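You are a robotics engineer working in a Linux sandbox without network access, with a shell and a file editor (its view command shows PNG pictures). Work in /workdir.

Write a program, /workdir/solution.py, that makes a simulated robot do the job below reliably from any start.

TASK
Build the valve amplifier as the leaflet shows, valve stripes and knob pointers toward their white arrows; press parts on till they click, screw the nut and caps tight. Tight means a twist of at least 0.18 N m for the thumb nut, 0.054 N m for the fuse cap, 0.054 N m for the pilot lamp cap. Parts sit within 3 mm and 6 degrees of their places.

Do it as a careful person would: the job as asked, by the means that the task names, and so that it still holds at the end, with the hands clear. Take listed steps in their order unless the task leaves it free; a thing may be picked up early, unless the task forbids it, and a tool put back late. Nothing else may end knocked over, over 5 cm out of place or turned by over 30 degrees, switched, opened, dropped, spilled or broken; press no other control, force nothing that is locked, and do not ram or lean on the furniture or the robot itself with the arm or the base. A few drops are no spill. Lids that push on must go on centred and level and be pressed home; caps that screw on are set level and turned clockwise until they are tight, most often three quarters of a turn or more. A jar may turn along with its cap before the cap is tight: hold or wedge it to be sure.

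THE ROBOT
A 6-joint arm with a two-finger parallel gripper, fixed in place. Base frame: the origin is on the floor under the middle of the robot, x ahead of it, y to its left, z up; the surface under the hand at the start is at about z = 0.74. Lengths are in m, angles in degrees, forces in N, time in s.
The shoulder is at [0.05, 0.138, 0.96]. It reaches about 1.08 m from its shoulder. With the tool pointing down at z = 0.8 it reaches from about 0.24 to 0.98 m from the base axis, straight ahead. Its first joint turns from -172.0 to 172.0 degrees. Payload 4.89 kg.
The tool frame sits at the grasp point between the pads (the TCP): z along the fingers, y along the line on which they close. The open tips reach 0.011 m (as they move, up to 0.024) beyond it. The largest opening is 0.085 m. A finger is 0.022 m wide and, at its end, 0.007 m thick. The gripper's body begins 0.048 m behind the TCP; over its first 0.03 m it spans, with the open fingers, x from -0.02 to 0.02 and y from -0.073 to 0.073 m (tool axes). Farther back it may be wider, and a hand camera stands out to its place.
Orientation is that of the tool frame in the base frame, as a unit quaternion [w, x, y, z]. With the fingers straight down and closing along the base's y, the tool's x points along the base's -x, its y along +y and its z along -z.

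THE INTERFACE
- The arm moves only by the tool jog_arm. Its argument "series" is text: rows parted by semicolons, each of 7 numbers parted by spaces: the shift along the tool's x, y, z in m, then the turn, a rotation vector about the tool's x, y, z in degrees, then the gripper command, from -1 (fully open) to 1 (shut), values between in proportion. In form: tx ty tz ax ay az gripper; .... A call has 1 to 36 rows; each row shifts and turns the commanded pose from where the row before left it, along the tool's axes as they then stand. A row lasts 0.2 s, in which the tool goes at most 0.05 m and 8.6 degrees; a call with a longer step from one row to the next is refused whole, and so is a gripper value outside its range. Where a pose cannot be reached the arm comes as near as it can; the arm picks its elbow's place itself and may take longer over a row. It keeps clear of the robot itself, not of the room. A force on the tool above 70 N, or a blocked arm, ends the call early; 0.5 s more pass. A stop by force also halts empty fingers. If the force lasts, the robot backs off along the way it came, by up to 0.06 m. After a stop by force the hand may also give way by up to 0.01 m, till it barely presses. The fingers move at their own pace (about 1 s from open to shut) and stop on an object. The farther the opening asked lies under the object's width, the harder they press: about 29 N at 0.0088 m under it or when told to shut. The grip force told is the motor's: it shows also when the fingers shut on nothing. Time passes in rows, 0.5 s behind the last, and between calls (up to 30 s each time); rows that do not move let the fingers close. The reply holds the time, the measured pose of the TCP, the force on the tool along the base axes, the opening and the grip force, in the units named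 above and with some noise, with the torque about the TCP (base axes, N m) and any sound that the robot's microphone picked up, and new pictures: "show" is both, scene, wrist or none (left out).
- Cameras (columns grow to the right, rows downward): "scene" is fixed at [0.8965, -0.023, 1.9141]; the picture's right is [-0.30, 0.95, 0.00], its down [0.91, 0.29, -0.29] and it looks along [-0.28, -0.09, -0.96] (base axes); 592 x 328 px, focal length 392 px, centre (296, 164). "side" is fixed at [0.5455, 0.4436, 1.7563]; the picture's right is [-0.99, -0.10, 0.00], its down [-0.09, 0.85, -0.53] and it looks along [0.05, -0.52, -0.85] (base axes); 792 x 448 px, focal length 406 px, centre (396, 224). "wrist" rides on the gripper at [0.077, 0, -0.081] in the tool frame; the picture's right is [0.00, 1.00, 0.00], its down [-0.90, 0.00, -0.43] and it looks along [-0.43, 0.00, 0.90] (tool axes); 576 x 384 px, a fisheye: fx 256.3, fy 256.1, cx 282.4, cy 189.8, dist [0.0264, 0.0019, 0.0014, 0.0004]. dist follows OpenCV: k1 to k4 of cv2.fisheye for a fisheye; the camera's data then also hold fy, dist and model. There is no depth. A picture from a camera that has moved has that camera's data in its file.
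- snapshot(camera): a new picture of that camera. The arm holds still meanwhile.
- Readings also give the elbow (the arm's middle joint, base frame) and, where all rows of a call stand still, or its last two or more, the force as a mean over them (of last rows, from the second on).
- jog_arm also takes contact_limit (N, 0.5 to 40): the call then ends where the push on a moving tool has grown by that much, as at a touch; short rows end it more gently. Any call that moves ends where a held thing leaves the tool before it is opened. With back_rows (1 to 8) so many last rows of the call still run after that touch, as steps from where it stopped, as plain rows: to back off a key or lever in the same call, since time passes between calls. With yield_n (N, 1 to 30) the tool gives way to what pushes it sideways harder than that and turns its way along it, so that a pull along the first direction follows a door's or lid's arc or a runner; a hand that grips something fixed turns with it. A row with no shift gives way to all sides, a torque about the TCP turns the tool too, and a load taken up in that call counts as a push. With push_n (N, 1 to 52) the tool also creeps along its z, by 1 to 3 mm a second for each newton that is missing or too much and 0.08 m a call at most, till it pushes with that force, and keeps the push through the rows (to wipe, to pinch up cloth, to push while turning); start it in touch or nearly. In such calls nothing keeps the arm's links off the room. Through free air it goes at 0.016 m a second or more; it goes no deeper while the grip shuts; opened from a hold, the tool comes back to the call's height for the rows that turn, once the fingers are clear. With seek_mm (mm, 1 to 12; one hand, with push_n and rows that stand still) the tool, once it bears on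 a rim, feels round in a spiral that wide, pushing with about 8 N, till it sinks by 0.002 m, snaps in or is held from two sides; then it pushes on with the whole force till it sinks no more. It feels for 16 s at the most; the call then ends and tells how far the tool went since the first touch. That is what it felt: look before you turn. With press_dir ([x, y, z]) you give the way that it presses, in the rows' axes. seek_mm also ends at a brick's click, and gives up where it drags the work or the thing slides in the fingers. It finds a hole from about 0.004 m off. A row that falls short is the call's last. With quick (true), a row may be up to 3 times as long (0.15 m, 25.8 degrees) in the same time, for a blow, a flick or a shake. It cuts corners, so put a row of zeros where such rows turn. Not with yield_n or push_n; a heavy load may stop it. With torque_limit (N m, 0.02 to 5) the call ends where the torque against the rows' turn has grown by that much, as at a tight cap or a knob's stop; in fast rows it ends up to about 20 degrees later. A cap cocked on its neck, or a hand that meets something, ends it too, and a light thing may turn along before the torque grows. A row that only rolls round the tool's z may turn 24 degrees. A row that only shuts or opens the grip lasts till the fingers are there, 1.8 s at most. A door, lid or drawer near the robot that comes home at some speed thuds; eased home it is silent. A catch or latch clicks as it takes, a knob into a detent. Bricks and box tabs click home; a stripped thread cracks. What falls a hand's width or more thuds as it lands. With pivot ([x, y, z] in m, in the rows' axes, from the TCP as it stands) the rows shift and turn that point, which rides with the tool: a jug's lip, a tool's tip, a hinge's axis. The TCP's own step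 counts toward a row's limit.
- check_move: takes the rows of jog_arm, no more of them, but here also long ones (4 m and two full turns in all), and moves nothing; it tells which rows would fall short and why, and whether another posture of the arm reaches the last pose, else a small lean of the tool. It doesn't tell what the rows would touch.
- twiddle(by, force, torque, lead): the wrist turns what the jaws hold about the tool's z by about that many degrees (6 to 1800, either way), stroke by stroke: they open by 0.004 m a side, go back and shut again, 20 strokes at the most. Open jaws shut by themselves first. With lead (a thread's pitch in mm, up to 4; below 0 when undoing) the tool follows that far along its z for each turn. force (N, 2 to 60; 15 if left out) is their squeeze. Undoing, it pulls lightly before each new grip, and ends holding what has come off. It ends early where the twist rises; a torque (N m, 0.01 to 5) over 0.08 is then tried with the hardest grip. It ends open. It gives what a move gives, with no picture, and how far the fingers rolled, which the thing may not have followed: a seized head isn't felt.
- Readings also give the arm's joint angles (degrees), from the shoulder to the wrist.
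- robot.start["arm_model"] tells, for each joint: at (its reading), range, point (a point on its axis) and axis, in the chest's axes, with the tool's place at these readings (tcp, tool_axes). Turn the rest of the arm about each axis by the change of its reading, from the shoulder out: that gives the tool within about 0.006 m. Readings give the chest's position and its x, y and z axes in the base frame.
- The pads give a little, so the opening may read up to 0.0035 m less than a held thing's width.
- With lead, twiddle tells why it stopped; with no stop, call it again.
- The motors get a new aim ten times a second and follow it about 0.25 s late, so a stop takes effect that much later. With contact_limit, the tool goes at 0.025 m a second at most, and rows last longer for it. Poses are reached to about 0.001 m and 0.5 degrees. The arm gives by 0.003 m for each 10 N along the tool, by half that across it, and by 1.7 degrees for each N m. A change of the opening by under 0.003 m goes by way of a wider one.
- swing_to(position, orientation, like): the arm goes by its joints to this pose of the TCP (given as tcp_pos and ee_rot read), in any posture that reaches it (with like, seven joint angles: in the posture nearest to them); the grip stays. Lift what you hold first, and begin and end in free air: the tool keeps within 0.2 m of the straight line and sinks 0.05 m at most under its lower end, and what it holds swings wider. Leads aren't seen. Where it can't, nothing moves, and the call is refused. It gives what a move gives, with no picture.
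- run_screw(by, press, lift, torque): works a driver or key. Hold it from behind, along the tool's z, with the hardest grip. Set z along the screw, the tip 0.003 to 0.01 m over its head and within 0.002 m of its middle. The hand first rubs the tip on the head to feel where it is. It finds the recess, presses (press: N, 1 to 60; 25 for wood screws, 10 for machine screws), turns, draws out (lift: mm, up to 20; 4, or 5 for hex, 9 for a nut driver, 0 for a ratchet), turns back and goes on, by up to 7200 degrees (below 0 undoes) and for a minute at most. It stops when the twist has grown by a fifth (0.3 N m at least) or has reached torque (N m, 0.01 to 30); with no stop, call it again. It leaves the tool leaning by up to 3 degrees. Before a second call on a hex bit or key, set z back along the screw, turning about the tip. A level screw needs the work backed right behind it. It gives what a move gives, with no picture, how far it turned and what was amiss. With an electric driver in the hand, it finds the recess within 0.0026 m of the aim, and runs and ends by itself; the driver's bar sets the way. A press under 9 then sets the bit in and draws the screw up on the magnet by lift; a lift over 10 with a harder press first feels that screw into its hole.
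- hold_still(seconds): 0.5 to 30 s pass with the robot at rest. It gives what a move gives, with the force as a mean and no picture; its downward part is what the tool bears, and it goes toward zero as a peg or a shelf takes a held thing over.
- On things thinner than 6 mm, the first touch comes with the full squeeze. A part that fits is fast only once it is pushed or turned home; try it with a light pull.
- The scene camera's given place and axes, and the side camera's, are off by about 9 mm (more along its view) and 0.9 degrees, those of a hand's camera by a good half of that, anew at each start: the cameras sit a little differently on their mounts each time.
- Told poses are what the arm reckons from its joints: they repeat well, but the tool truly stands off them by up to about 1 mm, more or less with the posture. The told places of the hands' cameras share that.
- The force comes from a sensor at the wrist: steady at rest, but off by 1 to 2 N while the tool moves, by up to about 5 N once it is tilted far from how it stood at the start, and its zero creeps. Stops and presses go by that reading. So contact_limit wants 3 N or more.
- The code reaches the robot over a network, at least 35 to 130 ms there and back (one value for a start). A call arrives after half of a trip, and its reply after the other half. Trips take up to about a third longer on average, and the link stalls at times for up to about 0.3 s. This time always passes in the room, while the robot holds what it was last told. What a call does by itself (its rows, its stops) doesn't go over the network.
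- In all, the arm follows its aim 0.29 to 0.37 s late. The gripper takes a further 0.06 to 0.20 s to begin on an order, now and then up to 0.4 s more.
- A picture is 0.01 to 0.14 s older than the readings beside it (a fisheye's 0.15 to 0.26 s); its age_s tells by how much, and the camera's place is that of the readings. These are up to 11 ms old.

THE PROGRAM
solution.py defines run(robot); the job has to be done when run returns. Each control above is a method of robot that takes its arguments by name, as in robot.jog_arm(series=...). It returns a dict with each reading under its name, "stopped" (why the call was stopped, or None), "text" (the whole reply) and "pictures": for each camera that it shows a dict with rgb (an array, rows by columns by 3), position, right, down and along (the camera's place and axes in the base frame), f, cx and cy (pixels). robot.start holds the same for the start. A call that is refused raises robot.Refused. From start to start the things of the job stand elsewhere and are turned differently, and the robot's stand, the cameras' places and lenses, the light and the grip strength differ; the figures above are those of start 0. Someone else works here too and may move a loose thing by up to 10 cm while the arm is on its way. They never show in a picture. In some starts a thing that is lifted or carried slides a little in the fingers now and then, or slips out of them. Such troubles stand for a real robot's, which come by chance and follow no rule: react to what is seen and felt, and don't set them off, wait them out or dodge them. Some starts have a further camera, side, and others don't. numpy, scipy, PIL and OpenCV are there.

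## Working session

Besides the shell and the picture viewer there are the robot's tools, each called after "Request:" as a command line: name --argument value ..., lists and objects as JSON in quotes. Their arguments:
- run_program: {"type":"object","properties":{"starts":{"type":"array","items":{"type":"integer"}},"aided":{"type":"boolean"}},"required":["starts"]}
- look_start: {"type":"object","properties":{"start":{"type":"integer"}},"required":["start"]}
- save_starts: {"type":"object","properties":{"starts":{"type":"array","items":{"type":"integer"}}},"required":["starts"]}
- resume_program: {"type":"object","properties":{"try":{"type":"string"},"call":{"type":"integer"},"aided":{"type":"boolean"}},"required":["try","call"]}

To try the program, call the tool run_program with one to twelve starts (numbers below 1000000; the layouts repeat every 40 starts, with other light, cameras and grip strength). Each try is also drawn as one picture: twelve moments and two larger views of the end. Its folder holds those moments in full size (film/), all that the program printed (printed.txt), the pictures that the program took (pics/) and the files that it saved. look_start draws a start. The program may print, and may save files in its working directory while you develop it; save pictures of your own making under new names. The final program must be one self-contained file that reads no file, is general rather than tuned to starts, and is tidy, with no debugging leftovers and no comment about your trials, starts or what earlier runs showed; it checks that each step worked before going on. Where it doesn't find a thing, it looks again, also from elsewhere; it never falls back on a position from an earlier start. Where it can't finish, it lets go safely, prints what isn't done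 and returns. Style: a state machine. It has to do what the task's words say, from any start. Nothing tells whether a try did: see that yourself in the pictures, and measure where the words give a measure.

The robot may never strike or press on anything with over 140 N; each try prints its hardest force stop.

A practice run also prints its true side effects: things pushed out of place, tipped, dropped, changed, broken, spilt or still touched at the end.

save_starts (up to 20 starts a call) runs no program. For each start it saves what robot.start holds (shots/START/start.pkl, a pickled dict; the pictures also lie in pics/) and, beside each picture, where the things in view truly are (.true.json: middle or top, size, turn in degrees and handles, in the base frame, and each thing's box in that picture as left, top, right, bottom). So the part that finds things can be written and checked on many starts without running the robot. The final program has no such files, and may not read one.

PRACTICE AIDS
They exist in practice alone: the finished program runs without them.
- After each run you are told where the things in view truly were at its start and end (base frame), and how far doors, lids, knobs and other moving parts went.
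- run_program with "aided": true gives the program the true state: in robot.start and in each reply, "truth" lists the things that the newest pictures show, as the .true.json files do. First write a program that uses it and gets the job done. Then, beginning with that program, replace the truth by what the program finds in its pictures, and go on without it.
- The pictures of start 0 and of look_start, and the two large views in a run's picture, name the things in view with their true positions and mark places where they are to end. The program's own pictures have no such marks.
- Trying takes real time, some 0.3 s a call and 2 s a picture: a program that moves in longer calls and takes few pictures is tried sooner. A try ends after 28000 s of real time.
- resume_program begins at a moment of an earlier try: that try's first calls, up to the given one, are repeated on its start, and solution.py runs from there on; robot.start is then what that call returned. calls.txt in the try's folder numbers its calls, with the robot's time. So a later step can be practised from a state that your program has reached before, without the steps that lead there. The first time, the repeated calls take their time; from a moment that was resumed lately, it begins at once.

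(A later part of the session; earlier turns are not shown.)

View /workdir/start0/pics/000_side.png

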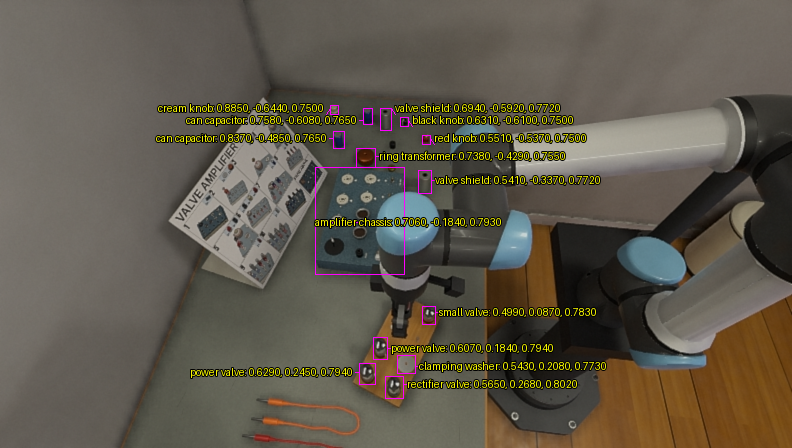

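```bash
cd /workdir; ls runs/006_start0/pics | head -100 | tr '\n' ' '; ls v; python -c "
import pickle
s=pickle.load(open('shots/0/start.pkl','rb'))
print(s.keys()); print(s['arm_model']); print(s['text'][:1500])
"; cat runs/006_start0/solution.py | head -80
```

```text
000_scene.json 000_scene.png 000_side.json 000_side.png 000_wrist.json 000_wrist.png 018_wrist.json 018_wrist.png 021_wrist.json 021_wrist.png 023_wrist.json 023_wrist.png 025_wrist.json 025_wrist.png 028_wrist.json 028_wrist.png 030_wrist.json 030_wrist.png 033_wrist.json 033_wrist.png 035_wrist.json 035_wrist.png 037_wrist.json 037_wrist.png 040_wrist.json 040_wrist.png 043_wrist.json 043_wrist.png 045_wrist.json 045_wrist.png 048_wrist.json 048_wrist.png 050_wrist.json 050_wrist.png 053_wrist.json 053_wrist.png 055_wrist.json 055_wrist.png 058_wrist.json 058_wrist.png 060_wrist.json 060_wrist.png 063_wrist.json 063_wrist.png 065_wrist.json 065_wrist.png 068_wrist.json 068_wrist.png 070_wrist.json 070_wrist.png 073_wrist.json 073_wrist.png 075_wrist.json 075_wrist.png 078_wrist.json 078_wrist.png 080_wrist.json 080_wrist.png 083_wrist.json 083_wrist.png 085_wrist.json 085_wrist.png 088_wrist.json 088_wrist.png 090_wrist.json 090_wrist.png 093_wrist.json 093_wrist.png 095_wrist.json 095_wrist.png 100_wrist.json 100_wrist.png 107_wrist.json 107_wrist.png 114_wrist.json 114_wrist.png 121_wrist.json 121_wrist.png 128_wrist.json 128_wrist.png 142_wrist.json 142_wrist.png 144_wrist.json 144_wrist.png 146_wrist.json 146_wrist.png 148_wrist.json 148_wrist.png 150_wrist.json 150_wrist.png 153_wrist.json 153_wrist.png 155_wrist.json 155_wrist.png 157_wrist.json 157_wrist.png 159_wrist.json 159_wrist.png 161_wrist.json 161_wrist.png a.png
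b.png
c.png
m0.png
m1.png
m2.png
m3.png
r25.png
r50.png
r75.png
dict_keys(['stopped', 'text', 'clock', 'tcp_pos', 'ee_rot', 'force', 'torque', 'gripper_width', 'grasp_force', 'joint angles', 'elbow', 'chest position', 'chest axes', 'pictures', 'arm_model'])
{'at': [4.01, 3.59, 0.0, 99.83, 103.45, 90.02, 3.97], 'range': [[-170.0, 170.0], [-95.0, 112.0], [0.0, 0.0], [2.0, 164.0], [-66.0, 273.0], [-170.0, 170.0], [-175.0, 175.0]], 'point': [[0.06, 0.0, 0.0], [0.0504, 0.1377, 0.0], [0.0504, 0.1377, 0.0], [0.0861, 0.0088, 0.4242], [0.4665, 0.0355, 0.3332], [0.4576, 0.1622, 0.3332], [0.5574, 0.1691, 0.2332]], 'axis': [[0.0, 0.0, 1.0], [-0.0699, 0.9976, 0.0], [0.0, 0.0, 0.0], [-0.0699, 0.9976, 0.0], [0.0699, -0.9976, 0.0], [-0.9976, -0.0699, -0.0005], [0.0005, -0.0004, -1.0]], 'slides': [False, False, False, False, False, False, False], 'tcp': [0.5575, 0.1691, 0.0912], 'tool_axes': [[-1.0, -0.0007, -0.0005], [-0.0007, 1.0, -0.0004], [0.0005, -0.0004, -1.0]]}
clock: 0.0
tcp_pos: [0.5575, 0.1692, 1.0512]
ee_rot: [0.0, 0.0, 1.0, 0.0]
force: [0.0, 0.0, 0.0]
torque: [0.0, 0.0, 0.0]
gripper_width: 0.0853
grasp_force: 0.1
joint angles: [4.0, 3.6, 0.0, 99.8, 103.4, 90.0, 4.0]
elbow: [0.0861, 0.0091, 1.384]
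chest position: [0.0, 0.0, 0.9599]
chest axes: [[1.0, 0.0, 0.0], [0.0, 1.0, 0.0], [0.0, 0.0, 1.0]]
import numpy as np, cv2, pickle, os, time
from scipy.spatial.transform import Rotation as Rot
CAM=np.array([0.077,0,-0.081])
DOWN=Rot.from_quat([0,1,0,0])
def ori(yaw,pitch=0): return Rot.from_euler('z',yaw,degrees=True)*Rot.from_euler('y',pitch,degrees=True)*DOWN
class Arm:
    def __init__(s,robot):
        s.r=robot; s.last=robot.start; s.g=-1; s.log=[]
        s.sync()
    def sync(s):
        s.p=np.array(s.last['tcp_pos']); q=s.last['ee_rot']; s.R=Rot.from_quat([q[1],q[2],q[3],q[0]])
    def rows(s,rows,**k):
        for i in range(0,len(rows),36):
            s.last=s.r.jog_arm(series=';'.join(' '.join('%.6f'%x for x in r) for r in rows[i:i+36]),**k)
        s.sync()
        return s.last
    def go(s,p,R=None,step=0.045,settle=1,**k):
        p=np.array(p,float); R=R or s.R
        rv=(s.R.inv()*R).as_rotvec(degrees=True)
        n=int(max(1,np.ceil(np.linalg.norm(p-s.p)/step),np.ceil(np.linalg.norm(rv)/8)))
        rows=[];Rc=s.R
        for i in range(n):
            d=Rc.inv().apply((p-s.p)/n); rows.append(list(d)+list(rv/n)+[s.g]); Rc=Rc*Rot.from_rotvec(rv/n,degrees=True)
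        rows+=[[0]*6+[s.g]]*settle
        s.rows(rows,**k)
        print('go',np.round(p,4),'err',np.round((s.p-p)*1e3,1),np.round((R.inv()*s.R).as_rotvec(degrees=True),2),s.last['stopped'],s.last['joint angles'])
    def snap(s,tag,cam='wrist'):
        r=s.r.snapshot(camera=cam)
        s.log.append((tag,r)); return r
def run(robot):
    a=Arm(robot); t0=time.time()
    Z=[[0]*6+[-1]]
    def show(t): print(t,a.last['clock'],a.last['tcp_pos'],a.last['ee_rot'],a.last['force'],a.last['torque'],a.last['gripper_width'],a.last['grasp_force'],a.last['stopped'])
    a.go([0.66,-0.184,0.95],ori(0),settle=0)
    for i in range(3): a.rows(Z); show('s')
    a.go([0.66,-0.184,0.95],ori(0),settle=0)
    for d in (0.0003,0.0003,-0.0003,-0.0003,0.001,-0.001):
        a.rows([[d,0,0,0,0,0,-1]]); show(d)
    an=np.radians(-91);ex=np.array([np.cos(an),np.sin(an),0]);ey=np.array([-np.sin(an),np.cos(an),0])
    o=np.array([0.706,-0.184,0.796])
    def view(tag,c,yaw,pitch,d):
        R=ori(yaw,pitch); al=R.apply([-0.43,0,0.9])
        a.go(c-al*d-R.apply(CAM),R,settle=3); a.snap(tag); a.log[-1][1].update({k:a.last[k] for k in ('tcp_pos','ee_rot','joint angles')})
    R=ori(0)
    for yaw in (-180,-135,-90,-45,0,45,90,135):
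        a.go([0.706,-0.184,0.92],ori(0)) if yaw==-180 else None
        if yaw==-180: a.go([0.706,-0.184,0.92],ori(-90))
        a.go([0.706,-0.184,0.92],ori(yaw),settle=3); a.snap('spin'); a.log[-1][1].update({k:a.last[k] for k in ('tcp_pos','ee_rot','joint angles')})
    for n,(x,y,z) in [('pilot',(-.125,-.072,.01)),('fuse',(-.127,-.016,.02)),('bolt',(-.116,.057,.04)),('cup',(-.04,-.005,.01)),('shaft',(.005,-.069,.01)),('sock',(.056,-.002,.0))]:
        c=o+ex*x+ey*y+[0,0,z]
        for yaw,pitch,d in [(90,0,0.16),(0,25,0.16),(0,-25,0.18),(-70,-10,0.17)]:
            view(n,c,yaw,pitch,d)
    a.go([0.6,-0.05,0.95],ori(0))
    for g in (-1,-0.5,0,0.5,1):
        a.g=g; a.rows([[0]*6+[g]]); a.go([0.45,-0.12,0.775],ori(0)); show('over'); a.snap('finger%g'%g)
        a.go([0.45,-0.12,0.745],step=0.002,contact_limit=4); show('touch'); print(a.last['text'])
        r=robot.hold_still(seconds=0.5); print(r['tcp_pos'],r['force'])
        a.go([0.45,-0.12,0.775])
    a.go([0.45,-0.12,0.9])
    c=o+ex*0.02+ey*0.03
    a.go([c[0],c[1],0.9]); a.go([c[0],c[1],0.835]);a.go([c[0],c[1],0.80],step=0.002,contact_limit=4); show('chassis top')
    r=robot.hold_still(seconds=0.5); print(r['tcp_pos'],r['force'])
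    a.go([c[0],c[1],0.92]); a.g=-1
    a.go([0.55,0.1,0.97])
    for n,c in [('fusepart',(0.522,0.146,0.775)),('bulb',(0.585,0.124,0.775)),('washer',(0.543,0.208,0.775)),('small',(0.499,0.087,0.78))]:
        for yaw,pitch,d in [(-20,0,0.21),(-20,25,0.21),(-20,-25,0.22),(-20,-45,0.24)]:
            view(n,np.array(c),yaw,pitch,d)
    pickle.dump(a.log,open('log.pkl','wb')); print(time.time()-t0)
```

```bash
cd /workdir; python -c "
import pickle,cv2,numpy as np
L=pickle.load(open('runs/005_start0/log.pkl','rb'))
print([t for t,r in L])
L6=pickle.load(open('runs/006_start0/log.pkl','rb'))
print([t for t,r in L6])
ims=[r['pictures']['wrist']['rgb'] for t,r in L]
idx=[0,3,len(ims)//2,len(ims)//2+3,len(ims)-4,len(ims)-1]
im=np.vstack([np.hstack([ims[i] for i in idx[:3]]),np.hstack([ims[i] for i in idx[3:]])])
cv2.imwrite('v/a.png',im[...,::-1])
ims=[r['pictures']['wrist']['rgb'] for t,r in L6 if t in('fusepart','bulb','washer')]
im=np.vstack([np.hstack([cv2.resize(ims[k*4+i][120:260,200:370],None,fx=2.5,fy=2.5,interpolation=cv2.INTER_CUBIC) for i in range(4)]) for k in range(3)])
cv2.imwrite('v/b.png',im[...,::-1])
"
```

```text
['chassis', 'chassis', 'chassis', 'chassis', 'chassis', 'chassis', 'chassis', 'chassis', 'chassis', 'chassis', 'chassis', 'rack', 'rack', 'rack', 'rack', 'rack', 'rack', 'rack', 'rack', 'lampcap', 'lampcap', 'lampcap', 'nut', 'nut', 'nut', 'fusecap', 'fusecap', 'fusecap', 'red', 'red', 'red', 'cream', 'cream', 'cream', 'black', 'black', 'black', 'cap', 'cap', 'cap', 'trafo', 'trafo', 'trafo']
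['spin', 'spin', 'spin', 'spin', 'spin', 'spin', 'spin', 'spin', 'pilot', 'pilot', 'pilot', 'pilot', 'fuse', 'fuse', 'fuse', 'fuse', 'bolt', 'bolt', 'bolt', 'bolt', 'cup', 'cup', 'cup', 'cup', 'shaft', 'shaft', 'shaft', 'shaft', 'sock', 'sock', 'sock', 'sock', 'finger-1', 'finger-0.5', 'finger0', 'finger0.5', 'finger1', 'fusepart', 'fusepart', 'fusepart', 'fusepart', 'bulb', 'bulb', 'bulb', 'bulb', 'washer', 'washer', 'washer', 'washer', 'small', 'small', 'small', 'small']
```

View /workdir/v/a.png

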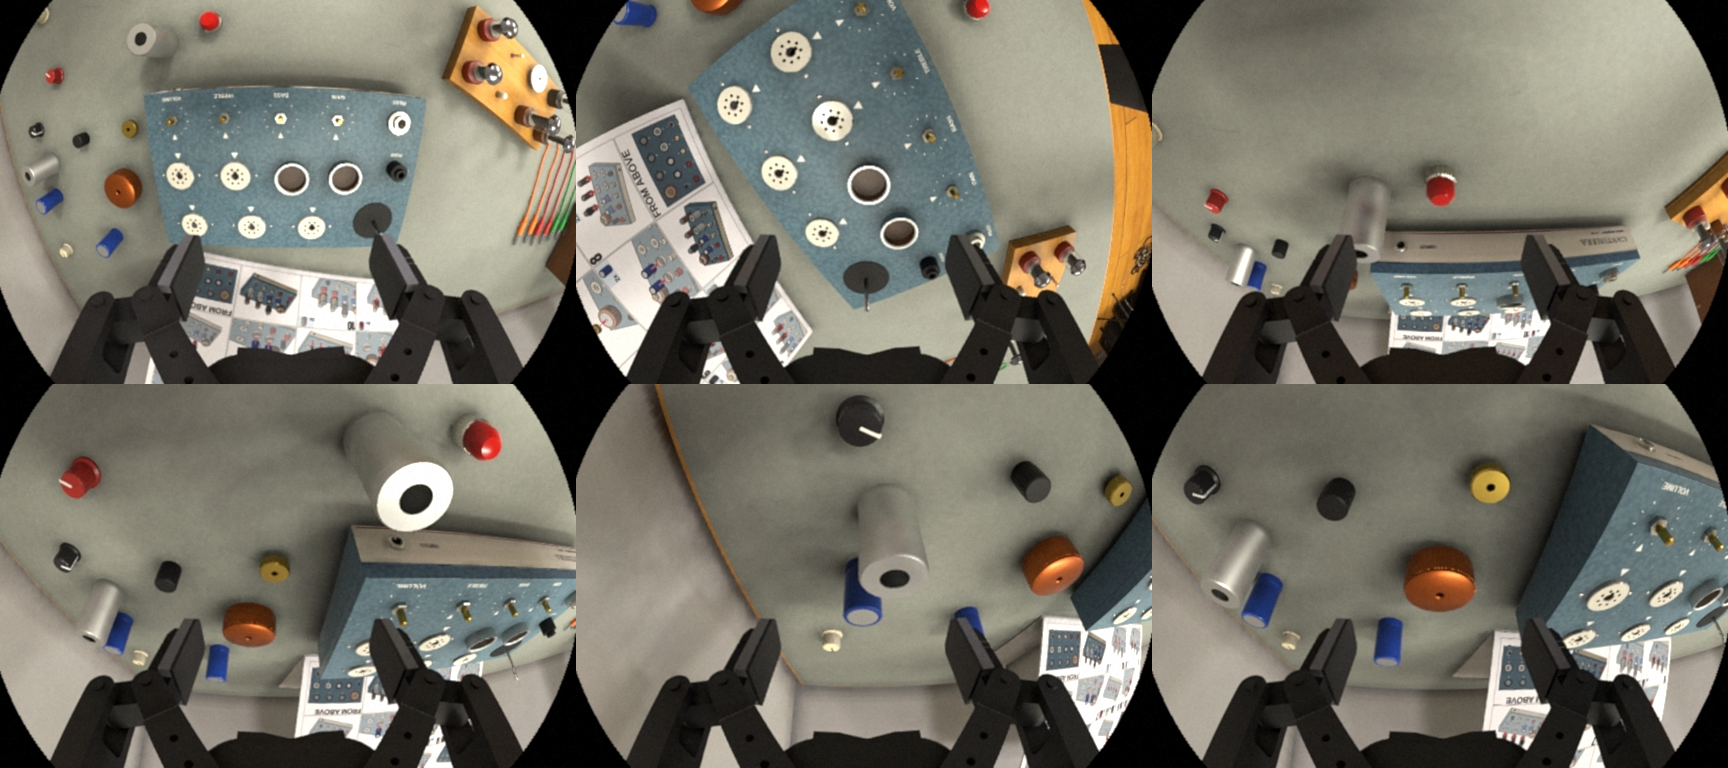

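View /workdir/v/b.png

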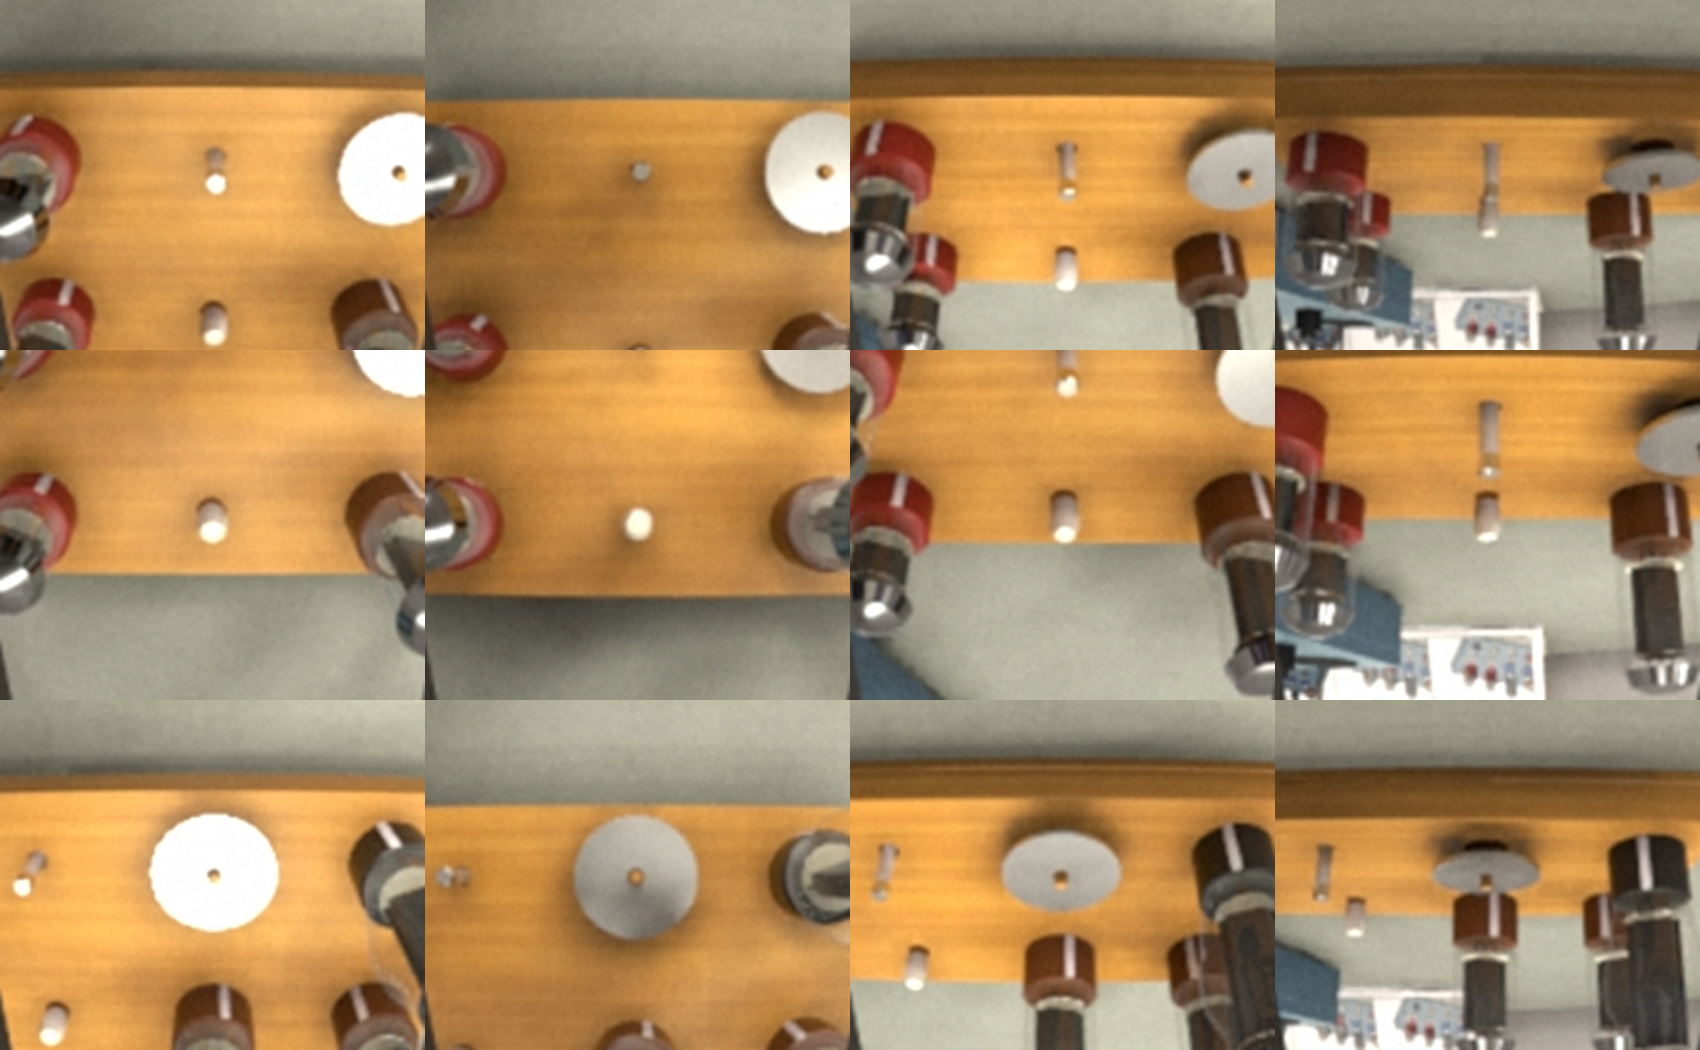

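```bash
mkdir -p /workdir/dev && cd /workdir && cat > dev/expbase.py <<'EOF'
import numpy as np, cv2, pickle, time
from scipy.spatial.transform import Rotation as Rot
CAM=np.array([0.077,0,-0.081])
DOWN=Rot.from_quat([0,1,0,0])
def ori(yaw,pitch=0): return Rot.from_euler('z',yaw,degrees=True)*Rot.from_euler('y',pitch,degrees=True)*DOWN
def reach(w): return float(np.interp(w,[0,.021,.0425,.064,.0853],[.0242,.0242,.0224,.0182,.0111]))
class Arm:
    def __init__(s,robot):
        s.r=robot; s.last=robot.start; s.g=-1; s.log=[]; s.sync()
    def meas(s):
        q=s.last['ee_rot']; return np.array(s.last['tcp_pos']),Rot.from_quat([q[1],q[2],q[3],q[0]])
    def sync(s): s.p,s.R=s.meas()
    def rows(s,rows,**k):
        for i in range(0,len(rows),36):
            s.last=s.r.jog_arm(series=';'.join(' '.join('%.6f'%x for x in r) for r in rows[i:i+36]),**k)
            if s.last['stopped']: break
        return s.last
    def go(s,p,R=None,step=0.045,settle=0,**k):
        p=np.array(p,float); R=R or s.R
        rv=(s.R.inv()*R).as_rotvec(degrees=True)
        n=int(max(1,np.ceil(np.linalg.norm(p-s.p)/step-1e-6),np.ceil(np.linalg.norm(rv)/8)))
        rows=[];Rc=s.R
        for i in range(n):
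            d=Rc.inv().apply((p-s.p)/n); rows.append(list(d)+list(rv/n)+[s.g]); Rc=Rc*Rot.from_rotvec(rv/n,degrees=True)
        rows+=[[0]*6+[s.g]]*settle
        s.rows(rows,**k)
        if s.last['stopped']: s.sync()
        else: s.p,s.R=p,R
    def goyaw(s,p,yaw):
        cur=s.yaw(); d=yaw-cur
        if abs(d)>150: s.go((s.p+np.array(p))/2,ori(cur+d/2))
        s.go(p,ori(yaw))
    def yaw(s):
        j=s.last['joint angles']; x=s.R.apply([-1,0,0]); y=np.degrees(np.arctan2(x[1],x[0])); ref=j[0]-j[6]
        return ref+(y-ref+180)%360-180
    def fine(s,p,R=None):
        p=np.array(p,float); R=R or s.R
        s.go(p+[0,0,.012],R); s.go(p+[0,0,.006],R,step=0.003,settle=1); s.sync(); s.go(p,R,step=0.003,settle=1)
    def grip(s,w):
        s.g=float(np.clip(1-w/0.04265,-1,1)); s.rows([[0]*6+[s.g]])
    def show(s,t,full=False):
        L=s.last; extra={k:v for k,v in L.items() if k not in('text','pictures','clock','tcp_pos','ee_rot','force','torque','gripper_width','grasp_force','joint angles','elbow','chest position','chest axes','stopped','truth',"joints allow a turn about the tool's z of")}
        print(t,'t%.1f'%L['clock'],L['tcp_pos'],'F',L['force'],'T',L['torque'],'w',L['gripper_width'],L['grasp_force'],'yaw %.1f'%s.myaw(),(L['stopped'] or '')[:200],extra or '')
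        if full: print('   |',L['text'].replace('\n',' | '))
    def myaw(s):
        x=s.meas()[1].apply([-1,0,0]); return np.degrees(np.arctan2(x[1],x[0]))
    def snap(s,tag,cam='wrist'):
        s.rows([[0]*6+[s.g]]*2)
        r=s.r.snapshot(camera=cam); r.update({k:s.last[k] for k in('tcp_pos','ee_rot','joint angles','gripper_width')})
        s.log.append((tag,r)); return r
    def dump(s): pickle.dump(s.log,open('log.pkl','wb'))
CY=-90.74; _a=np.radians(CY); EX=np.array([np.cos(_a),np.sin(_a),0]); EY=np.array([-np.sin(_a),np.cos(_a),0]); CO=np.array([0.7060,-0.18355,0.796])
def ch(x,y,z=0): return CO+EX*x*1e-3+EY*y*1e-3+[0,0,z*1e-3]
SAFE=0.97
def pick(a,tag,xy,ztip,w,yaw,openw=None,squeeze=0.012):
    a.g=float(np.clip(1-(openw or min(w+0.02,.0853))/0.04265,-1,1))
    a.go([a.p[0],a.p[1],SAFE]); a.goyaw([xy[0],xy[1],SAFE],yaw)
    z=ztip+reach(w)
    a.go([xy[0],xy[1],z+0.06]); a.fine([xy[0],xy[1],z+0.04]); a.snap(tag+':above')
    a.go([xy[0],xy[1],z],step=0.004,contact_limit=8); a.show(tag+' down')
    a.grip(max(w-squeeze,0)); a.show(tag+' grip')
    a.snap(tag+':gripped')
    a.go([xy[0],xy[1],z+0.03],step=0.01); a.show(tag+' lift'); a.go([xy[0],xy[1],SAFE]); a.snap(tag+':held'); a.show(tag+' up')
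def creep(a,tag,zmin,fmax,step=0.001):
    f0=a.last['force'][2]
    while a.p[2]>zmin:
        a.go(a.p-[0,0,step],step=step,settle=2); a.show(tag+' cmd %.4f'%a.p[2])
        if a.last['force'][2]-f0>fmax or a.last['stopped']: break
EOF
cat > dev/e1.py <<'EOF'
def run(robot):
    a=Arm(robot)
    # transformer
    pick(a,'trafo',(0.7378,-0.4276),0.748,0.058,0,openw=0.085)
    off=0.008+reach(.058)
    P=ch(-115,58); a.goyaw([P[0],P[1],SAFE],0); a.fine(P+[0,0,0.054+off]); a.snap('trafo:hover'); a.show('hover',True)
    a.go(P+[0,0,0.004+off],step=0.002,contact_limit=4); a.show('desc',True)
    creep(a,'trafo',P[2]+off-0.012,25)
    a.snap('trafo:in')
    a.grip(0.075); a.show('open',True); a.go([P[0],P[1],SAFE],step=.02); a.snap('trafo:done')
    # washer
    pick(a,'washer',(0.5425,0.208),0.770,0.042,-65+0,openw=0.054)
    off=-0.002+reach(.042)
    a.goyaw([P[0],P[1],SAFE],0); a.fine(P+[0,0,0.054+off]); a.snap('washer:hover'); a.show('hover')
    a.go(P+[0,0,0.028+off],step=0.002,contact_limit=4); a.show('desc',True)
    creep(a,'washer',P[2]+off+0.02,10)
    a.snap('washer:in')
    a.grip(0.06); a.show('open',True); a.go([P[0],P[1],SAFE],step=.02); a.snap('washer:done')
    # nut
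    pick(a,'nut',(0.6495,-0.3982),0.743,0.024,0,openw=0.044)
    off=0.003+reach(.024)
    a.goyaw([P[0],P[1],SAFE],60); a.fine(P+[0,0,0.054+off]); a.snap('nut:hover'); a.show('hover')
    a.go(P+[0,0,0.028+off],step=0.002,contact_limit=4); a.show('desc',True)
    a.snap('nut:in')
    for i in range(6):
        a.rows([[0,0,0,0,0,20,a.g]]*2,push_n=5); a.show('turn',i==0)
    a.sync()
    for i in range(4):
        a.last=robot.twiddle(by=720,force=15,torque=0.25,lead=1.0); a.show('twiddle',True); a.snap('nut:tw')
    a.sync(); a.g=0; a.grip(0.045); a.go([P[0],P[1],SAFE],step=.02); a.snap('nut:done')
    a.dump()
EOF
cat dev/expbase.py dev/e1.py > solution.py
```

```text
(no output)
```

Request:
run_program --starts '[0]'

```text
start 0: the program ran to its end; ended at 311 s after 126 calls; force stops 0; side effects: none; picture: runs/008_start0/film.png
truly, at the start (base frame, m): amplifier chassis middle [0.706, -0.184, 0.793], turned -91.0 degrees; ring transformer middle [0.738, -0.429, 0.755], turned -68.0 degrees; clamping washer middle [0.543, 0.208, 0.773], turned -110.0 degrees; rectifier valve middle [0.565, 0.268, 0.802], turned -90.0 degrees; power valve middle [0.607, 0.184, 0.794], turned -125.0 degrees; power valve middle [0.629, 0.245, 0.794], turned -80.0 degrees; small valve middle [0.563, 0.064, 0.783], turned -135.0 degrees; small valve middle [0.499, 0.087, 0.783], turned -100.0 degrees; valve shield middle [0.541, -0.337, 0.772], turned 13.0 degrees; valve shield middle [0.694, -0.592, 0.772], turned -158.0 degrees; can capacitor middle [0.758, -0.608, 0.765], turned 66.0 degrees; can capacitor middle [0.837, -0.485, 0.765], turned -8.0 degrees; red knob middle [0.551, -0.537, 0.75], turned 139.0 degrees; cream knob middle [0.885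, -0.644, 0.75], turned -81.0 degrees; cream knob middle [0.443, -0.564, 0.75], turned 98.0 degrees; black knob middle [0.631, -0.61, 0.75], turned -25.0 degrees
truly, at the end (base frame, m): amplifier chassis middle [0.706, -0.184, 0.793], turned -91.0 degrees; ring transformer middle [0.766, -0.07, 0.812], turned -68.0 degrees; clamping washer middle [0.766, -0.069, 0.828], turned -45.0 degrees; fuse middle [0.521, 0.148, 0.768], turned -110.0 degrees; rectifier valve middle [0.565, 0.268, 0.802], turned -90.0 degrees; power valve middle [0.607, 0.184, 0.794], turned -125.0 degrees; power valve middle [0.629, 0.245, 0.794], turned -80.0 degrees; small valve middle [0.563, 0.064, 0.783], turned -135.0 degrees; small valve middle [0.499, 0.087, 0.783], turned -100.0 degrees; valve shield middle [0.541, -0.337, 0.772], turned 13.0 degrees; valve shield middle [0.694, -0.592, 0.772], turned -158.0 degrees; can capacitor middle [0.758, -0.608, 0.765], turned 66.0 degrees; can capacitor middle [0.837, -0.485, 0.765], turned -8.0 degrees; red knob middle [0.551, -0.537, 0.75], turned 139.0 degrees; cream knob middle [0.885, -0.644, 0.75], turned -81.0 degrees; cream knob middle [0.443, -0.564, 0.75], turned 98.0 degrees
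 mean force: [-1.49, -0.16, -0.24] | torque: [0.02, -0.22, -0.01] | gripper_width: 0.0381 | grasp_force: 0.0 | joint angles: [-16.9, 37.0, 0.0, 83.2, 120.3, 89.2, -16.5] | elbow: [0.3071, -0.0668, 1.299] | chest position: [0.0, -0.0, 0.9603] | chest axes: [[1.0, 0.0, 0.0], [0.0, 1.0, 0.0], [0.0, 0.0, 1.0]] | fingers rolled: 720.0 | strokes: 6
twiddle t251.8 [0.7651, -0.0702, 0.8594] F [-0.4, 0.0, 0.8] T [-0.03, -0.04, -0.02] w 0.0377 0.1 yaw -0.7  {'mean force': [-0.51, 0.07, 0.57], 'fingers rolled': 720.0, 'strokes': 6}
   | clock: 251.8 | tcp_pos: [0.7651, -0.0702, 0.8594] | ee_rot: [0.008, 0.006, 1.0, 0.011] | force: [-0.4, 0.0, 0.8] | mean force: [-0.51, 0.07, 0.57] | torque: [-0.03, -0.04, -0.02] | gripper_width: 0.0377 | grasp_force: 0.1 | joint angles: [-17.1, 36.9, 0.0, 83.7, 121.1, 88.5, -16.4] | elbow: [0.3061, -0.068, 1.3001] | chest position: [0.0, -0.0, 0.9603] | chest axes: [[1.0, 0.0, 0.0], [0.0, 1.0, 0.0], [0.0, 0.0, 1.0]] | fingers rolled: 720.0 | strokes: 6
twiddle t291.9 [0.765, -0.0702, 0.8591] F [-0.2, 0.2, 0.8] T [-0.04, 0.0, -0.02] w 0.0377 0.0 yaw -83.7 the twist at the wrist rose to the torque asked for {'mean force': [-0.48, 0.24, 0.63], 'fingers rolled': 476.0, 'strokes': 5}
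   | clock: 291.9 | tcp_pos: [0.765, -0.0702, 0.8591] | ee_rot: [-0.003, 0.667, 0.745, 0.018] | force: [-0.2, 0.2, 0.8] | mean force: [-0.48, 0.24, 0.63] | torque: [-0.04, 0.0, -0.02] | gripper_width: 0.0377 | grasp_force: 0.0 | joint angles: [-17.3, 36.8, 0.0, 83.9, 121.2, 88.0, 66.3] | elbow: [0.305, -0.0689, 1.2999] | chest position: [0.0, -0.0, 0.9603] | chest axes: [[1.0, 0.0, 0.0], [0.0, 1.0, 0.0], [0.0, 0.0, 1.0]] | fingers rolled: 476.0 | strokes: 5 | stopped: the twist at the wrist rose to the torque asked for
twiddle t305.1 [0.7651, -0.0703, 0.8592] F [-1.2, 0.0, 0.2] T [0.0, -0.15, -0.02] w 0.0377 0.2 yaw -86.6 the twist at the wrist rose to the torque asked for {'mean force': [-0.97, 0.11, 0.27], 'fingers rolled': 0.0, 'strokes': 2}
   | clock: 305.1 | tcp_pos: [0.7651, -0.0703, 0.8592] | ee_rot: [-0.005, 0.686, 0.728, 0.016] | force: [-1.2, 0.0, 0.2] | mean force: [-0.97, 0.11, 0.27] | torque: [0.0, -0.15, -0.02] | gripper_width: 0.0377 | grasp_force: 0.2 | joint angles: [-17.2, 36.9, 0.0, 83.6, 120.7, 88.1, 69.4] | elbow: [0.306, -0.0691, 1.2999] | chest position: [0.0, -0.0, 0.9603] | chest axes: [[1.0, 0.0, 0.0], [0.0, 1.0, 0.0], [0.0, 0.0, 1.0]] | fingers rolled: 0.0 | strokes: 2 | stopped: the twist at the wrist rose to the torque asked for
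```

```bash
cd /workdir; cut -c1-330 runs/008_start0/printed.txt | grep -v '^   |'; grep '^   |' runs/008_start0/printed.txt | head -4
cat > dev/sheet.py <<'EOF'
import sys,pickle,cv2,numpy as np
L=pickle.load(open(sys.argv[1]+'/log.pkl','rb'))
pat=sys.argv[2].split(',') if len(sys.argv)>2 else ['']
box=eval(sys.argv[3]) if len(sys.argv)>3 else (160,90,410,330)
sc=float(sys.argv[4]) if len(sys.argv)>4 else 1.3
T=[]
for t,r in L:
    if not any(p in t for p in pat): continue
    im=list(r['pictures'].values())[0]['rgb'][box[1]:box[3],box[0]:box[2],::-1]
    im=cv2.resize(im,None,fx=sc,fy=sc,interpolation=cv2.INTER_CUBIC); cv2.putText(im,t,(3,14),0,0.5,(0,255,255),1); T.append(im)
n=max(1,1700//T[0].shape[1])
while len(T)%n: T.append(T[0]*0)
cv2.imwrite('v/a.png',np.vstack([np.hstack(T[i:i+n]) for i in range(0,len(T),n)]))
EOF
python dev/sheet.py runs/008_start0
```

```text
trafo down t14.9 [0.7377, -0.428, 0.7673] F [-0.7, 0.6, 0.3] T [-0.09, -0.08, 0.0] w 0.0853 0.0 yaw 0.0  
trafo grip t16.3 [0.7376, -0.4281, 0.7675] F [-0.4, -0.5, 0.8] T [-0.03, -0.04, 0.01] w 0.0575 29.2 yaw 0.0  {'mean force': [-0.42, 0.2, 0.51]}
trafo lift t18.7 [0.7376, -0.428, 0.7972] F [-0.6, -0.7, -3.5] T [0.11, -0.07, -0.02] w 0.0575 29.2 yaw 0.0  
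trafo up t21.2 [0.7375, -0.428, 0.9699] F [-0.2, 0.4, -3.6] T [-0.05, -0.02, -0.03] w 0.0575 28.7 yaw 0.0  {'mean force': [-0.4, 0.11, -3.38]}
hover t29.7 [0.7659, -0.0694, 0.8778] F [-0.4, 0.2, -3.1] T [-0.03, -0.05, 0.0] w 0.0575 28.6 yaw 0.0  {'mean force': [-0.57, 0.14, -2.91]}
desc t35.4 [0.7657, -0.069, 0.8275] F [-1.1, 0.0, -3.0] T [0.0, -0.14, 0.0] w 0.0575 28.0 yaw 0.0  
trafo cmd 0.8264 t36.7 [0.7657, -0.0691, 0.8262] F [-0.8, -0.4, -2.9] T [0.04, -0.08, 0.0] w 0.0575 28.8 yaw 0.0  {'mean force': [-0.98, -0.3, -2.99]}
trafo cmd 0.8254 t37.9 [0.7657, -0.0691, 0.8262] F [-1.0, -0.3, -3.0] T [0.04, -0.11, -0.01] w 0.0575 28.5 yaw 0.0  {'mean force': [-0.87, -0.47, -3.06]}
trafo cmd 0.8244 t39.1 [0.7656, -0.0692, 0.8251] F [-1.3, -0.8, -2.9] T [0.09, -0.16, -0.01] w 0.0575 28.5 yaw 0.0  {'mean force': [-1.21, -0.72, -2.95]}
trafo cmd 0.8234 t40.4 [0.7656, -0.0692, 0.8249] F [-0.8, -0.2, -1.3] T [0.03, -0.16, -0.02] w 0.0575 28.8 yaw 0.0  {'mean force': [-1.38, -0.06, -0.59]}
trafo cmd 0.8224 t41.6 [0.7656, -0.0692, 0.8249] F [-1.4, 0.7, 2.7] T [-0.2, -0.14, 0.0] w 0.0575 29.0 yaw 0.0  {'mean force': [-1.21, 0.52, 2.44]}
trafo cmd 0.8214 t42.9 [0.7656, -0.0692, 0.8249] F [-1.1, -1.0, 4.0] T [-0.08, -0.09, -0.01] w 0.0575 29.0 yaw 0.0  {'mean force': [-2.02, 0.31, 4.44]}
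trafo cmd 0.8204 t44.1 [0.7656, -0.0693, 0.8249] F [-1.1, 0.4, 7.6] T [-0.27, 0.07, 0.03] w 0.0575 29.0 yaw 0.0  {'mean force': [-2.04, 0.24, 6.91]}
trafo cmd 0.8194 t45.4 [0.7657, -0.0694, 0.8248] F [-3.3, 1.6, 9.7] T [0.1, -0.09, -0.04] w 0.0575 28.7 yaw 0.0  {'mean force': [-2.58, 0.6, 8.64]}
trafo cmd 0.8184 t46.6 [0.7657, -0.0695, 0.8248] F [-3.0, 2.4, 10.9] T [-0.27, -0.04, 0.02] w 0.0575 28.6 yaw 0.1  {'mean force': [-3.73, 0.97, 10.86]}
trafo cmd 0.8174 t47.9 [0.7658, -0.0695, 0.8247] F [-2.5, 2.6, 12.3] T [-0.28, 0.04, 0.05] w 0.0575 28.6 yaw 0.1  {'mean force': [-3.61, 1.23, 13.49]}
trafo cmd 0.8164 t49.1 [0.7658, -0.0696, 0.8246] F [-4.1, 2.7, 15.0] T [-0.19, 0.03, 0.02] w 0.0571 28.7 yaw 0.1  {'mean force': [-4.65, 1.62, 14.93]}
trafo cmd 0.8154 t50.3 [0.7659, -0.0695, 0.8244] F [-5.3, 0.9, 17.2] T [0.24, -0.08, 0.0] w 0.0571 28.7 yaw 0.1  {'mean force': [-4.76, 1.31, 16.82]}
trafo cmd 0.8144 t51.6 [0.7659, -0.0695, 0.8244] F [-5.9, 1.7, 18.7] T [-0.05, -0.02, 0.06] w 0.0571 29.0 yaw 0.1  {'mean force': [-5.82, 1.19, 18.65]}
trafo cmd 0.8134 t52.8 [0.7659, -0.0695, 0.8243] F [-6.9, 1.3, 21.2] T [0.14, -0.06, 0.01] w 0.0571 28.5 yaw 0.1  {'mean force': [-6.94, 1.26, 21.18]}
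trafo cmd 0.8124 t54.1 [0.7659, -0.0695, 0.8231] F [-5.8, 1.6, 20.3] T [-0.02, -0.05, 0.15] w 0.0571 28.6 yaw 0.3  {'mean force': [-5.85, 1.6, 20.71]}
trafo cmd 0.8114 t55.3 [0.7659, -0.0695, 0.8231] F [-6.8, 1.7, 21.1] T [0.0, 0.0, 0.14] w 0.0571 28.5 yaw 0.3  {'mean force': [-6.92, 1.95, 21.04]}
open t58.7 [0.7659, -0.0695, 0.8232] F [-0.3, 0.7, -0.5] T [-0.11, -0.04, -0.01] w 0.0751 0.1 yaw 0.3  {'mean force': [-0.67, 0.62, -1.13]}
washer down t74.1 [0.5424, 0.208, 0.7924] F [-0.7, 0.0, 0.5] T [0.0, -0.08, 0.0] w 0.0541 0.0 yaw -65.0  
washer grip t75.3 [0.5424, 0.208, 0.7924] F [-0.5, 0.0, 0.8] T [0.01, -0.06, 0.01] w 0.0405 28.7 yaw -65.0  {'mean force': [-0.58, -0.23, 0.77]}
washer lift t77.7 [0.5416, 0.2077, 0.8227] F [-0.7, 0.0, 0.2] T [-0.02, -0.09, -0.04] w 0.0405 28.3 yaw -65.0  
washer up t80.1 [0.5417, 0.2079, 0.9698] F [-0.6, -0.2, -0.1] T [0.02, -0.07, -0.03] w 0.0405 27.4 yaw -65.0  {'mean force': [-0.68, -0.18, -0.14]}
hover t87.4 [0.7655, -0.0692, 0.8706] F [-0.5, 0.4, 0.5] T [-0.07, -0.05, 0.0] w 0.0405 27.8 yaw 0.1  {'mean force': [-0.46, 0.41, 0.44]}
desc t90.5 [0.7654, -0.069, 0.8502] F [-0.3, 0.8, 1.3] T [-0.11, -0.06, -0.01] w 0.0405 28.0 yaw 0.1 stopped in row 13: the force on the tool changed by as much as was asked; the commanded pose now lies on the row's line, as far along as the tool got {'stopped in row 13': "the force on the tool changed by as much as was asked; t
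washer cmd 0.8492 t91.8 [0.7654, -0.069, 0.8502] F [-0.5, 0.9, 3.9] T [-0.13, -0.03, -0.03] w 0.0405 27.5 yaw 0.1  {'mean force': [-0.58, 0.73, 3.58]}
washer cmd 0.8482 t93.0 [0.7654, -0.069, 0.8502] F [-1.2, 0.9, 5.7] T [-0.1, -0.02, -0.03] w 0.0405 27.4 yaw 0.1  {'mean force': [-1.13, 0.75, 5.93]}
washer cmd 0.8472 t94.2 [0.7654, -0.069, 0.8502] F [-1.7, 0.8, 7.7] T [-0.07, 0.0, -0.03] w 0.0405 27.9 yaw 0.1  {'mean force': [-1.67, 0.77, 7.82]}
washer cmd 0.8462 t95.5 [0.7654, -0.069, 0.8502] F [-2.0, 0.6, 9.6] T [-0.02, 0.06, 0.04] w 0.0405 27.5 yaw 0.1  {'mean force': [-1.99, 0.86, 9.81]}
washer cmd 0.8452 t96.7 [0.7654, -0.069, 0.8502] F [-2.3, 0.8, 12.0] T [-0.02, 0.1, -0.01] w 0.0405 27.5 yaw 0.1  {'mean force': [-2.37, 0.99, 11.8]}
open t100.3 [0.7653, -0.069, 0.8502] F [-0.2, -0.1, 0.6] T [0.01, -0.02, -0.01] w 0.0595 0.0 yaw 0.1  {'mean force': [-0.22, -0.04, 0.7]}
nut down t115.6 [0.6494, -0.3985, 0.7669] F [-0.4, 0.2, 0.1] T [-0.03, -0.04, 0.01] w 0.0435 0.1 yaw -0.3  
nut grip t117.0 [0.6494, -0.3985, 0.767] F [-0.3, 0.3, 0.3] T [-0.04, -0.04, -0.01] w 0.0248 29.5 yaw -0.3  {'mean force': [-0.41, 0.22, 0.18]}
nut lift t119.3 [0.6495, -0.3984, 0.7972] F [0.1, 0.2, -1.3] T [-0.04, 0.02, -0.03] w 0.0248 28.8 yaw -0.3  
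nut up t121.8 [0.6494, -0.3986, 0.9705] F [-0.2, 0.4, -0.5] T [-0.07, -0.03, -0.02] w 0.0248 29.8 yaw -0.3  {'mean force': [-0.44, 0.52, -0.56]}
hover t129.0 [0.7655, -0.0695, 0.8765] F [-0.7, -0.1, -0.1] T [0.02, -0.07, 0.0] w 0.0248 28.6 yaw 59.7  {'mean force': [-0.67, -0.1, -0.08]}
desc t131.6 [0.7653, -0.0695, 0.8609] F [-0.4, 0.4, -0.1] T [-0.06, 0.03, 0.0] w 0.0248 29.4 yaw 59.7 stopped in row 10: the force on the tool changed by as much as was asked; the commanded pose now lies on the row's line, as far along as the tool got {'stopped in row 10': "the force on the tool changed by as much as was asked; 
turn t133.8 [0.7653, -0.0694, 0.8608] F [-1.8, 0.8, 7.2] T [-0.06, -0.01, 0.02] w 0.0248 28.2 yaw 19.7  
turn t134.8 [0.7653, -0.0693, 0.8607] F [-1.4, 0.9, 4.4] T [-0.08, -0.09, 0.03] w 0.0248 28.6 yaw -20.1  
turn t135.9 [0.7654, -0.0693, 0.8606] F [-1.0, 1.3, 4.2] T [-0.09, 0.02, 0.02] w 0.0248 28.7 yaw -60.3  
turn t136.9 [0.7654, -0.0692, 0.8605] F [-1.2, 0.2, 5.2] T [0.04, -0.01, 0.02] w 0.0248 29.2 yaw -100.1  
turn t137.9 [0.7655, -0.0693, 0.8604] F [-1.4, 0.2, 4.1] T [0.03, -0.05, 0.02] w 0.0248 28.8 yaw -140.0  
turn t139.0 [0.7653, -0.0695, 0.8602] F [-1.3, 0.4, 4.7] T [-0.01, -0.02, 0.01] w 0.0248 28.6 yaw 179.8  
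twiddle t199.0 [0.7648, -0.0699, 0.8603] F [-1.6, -0.3, -0.3] T [0.02, -0.22, -0.01] w 0.0381 0.0 yaw -0.3  {'mean force': [-1.49, -0.16, -0.24], 'fingers rolled': 720.0, 'strokes': 6}
twiddle t251.8 [0.7651, -0.0702, 0.8594] F [-0.4, 0.0, 0.8] T [-0.03, -0.04, -0.02] w 0.0377 0.1 yaw -0.7  {'mean force': [-0.51, 0.07, 0.57], 'fingers rolled': 720.0, 'strokes': 6}
twiddle t291.9 [0.765, -0.0702, 0.8591] F [-0.2, 0.2, 0.8] T [-0.04, 0.0, -0.02] w 0.0377 0.0 yaw -83.7 the twist at the wrist rose to the torque asked for {'mean force': [-0.48, 0.24, 0.63], 'fingers rolled': 476.0, 'strokes': 5}
twiddle t305.1 [0.7651, -0.0703, 0.8592] F [-1.2, 0.0, 0.2] T [0.0, -0.15, -0.02] w 0.0377 0.2 yaw -86.6 the twist at the wrist rose to the torque asked for {'mean force': [-0.97, 0.11, 0.27], 'fingers rolled': 0.0, 'strokes': 2}
   | clock: 29.7 | tcp_pos: [0.7659, -0.0694, 0.8778] | ee_rot: [0.0, 0.0, 1.0, 0.0] | force: [-0.4, 0.2, -3.1] | mean force: [-0.57, 0.14, -2.91] | torque: [-0.03, -0.05, 0.0] | gripper_width: 0.0575 | grasp_force: 28.6 | joint angles: [-16.5, 36.1, 0.0, 81.9, 118.0, 90.0, -16.5] | elbow: [0.3019, -0.0639, 1.3041] | joints allow a turn about the tool's z of: [190.0, -150.0] | chest position: [0.0001, 0.0, 0.9599] | chest axes: [[1.0, 0.0, -0.0001], [0.0, 1.0, 0.0], [0.0001, 0.0, 1.0]]
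   | clock: 35.4 | tcp_pos: [0.7657, -0.069, 0.8275] | ee_rot: [0.0, 0.0, 1.0, 0.0] | force: [-1.1, 0.0, -3.0] | torque: [0.0, -0.14, 0.0] | gripper_width: 0.0575 | grasp_force: 28.0 | joint angles: [-16.5, 39.5, 0.0, 84.3, 123.8, 90.0, -16.5] | elbow: [0.3208, -0.0702, 1.288] | joints allow a turn about the tool's z of: [190.0, -150.0] | chest position: [0.0001, 0.0, 0.9599] | chest axes: [[1.0, 0.0, -0.0001], [0.0, 1.0, 0.0], [0.0001, 0.0, 1.0]]
   | clock: 58.7 | tcp_pos: [0.7659, -0.0695, 0.8232] | ee_rot: [0.002, -0.003, 1.0, 0.0] | force: [-0.3, 0.7, -0.5] | mean force: [-0.67, 0.62, -1.13] | torque: [-0.11, -0.04, -0.01] | gripper_width: 0.0751 | grasp_force: 0.1 | joint angles: [-16.5, 39.9, 0.0, 84.5, 124.6, 89.9, -16.8] | elbow: [0.3228, -0.071, 1.286] | joints allow a turn about the tool's z of: [190.0, -150.0] | chest position: [0.0, -0.0, 0.9603] | chest axes: [[1.0, 0.0, 0.0], [0.0, 1.0, 0.0], [0.0, 0.0, 1.0]]
   | clock: 90.5 | tcp_pos: [0.7654, -0.069, 0.8502] | ee_rot: [0.0, -0.001, 1.0, 0.0] | force: [-0.3, 0.8, 1.3] | torque: [-0.11, -0.06, -0.01] | gripper_width: 0.0405 | grasp_force: 28.0 | joint angles: [-16.5, 37.8, 0.0, 83.5, 121.3, 90.0, -16.6] | elbow: [0.312, -0.0672, 1.2961] | joints allow a turn about the tool's z of: [190.0, -150.0] | chest position: [0.0, -0.0, 0.9603] | chest axes: [[1.0, 0.0, 0.0], [0.0, 1.0, 0.0], [0.0, 0.0, 1.0]] | stopped in row 13: the force on the tool changed by as much as was asked; the commanded pose now lies on the row's line, as far along as the tool got
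```

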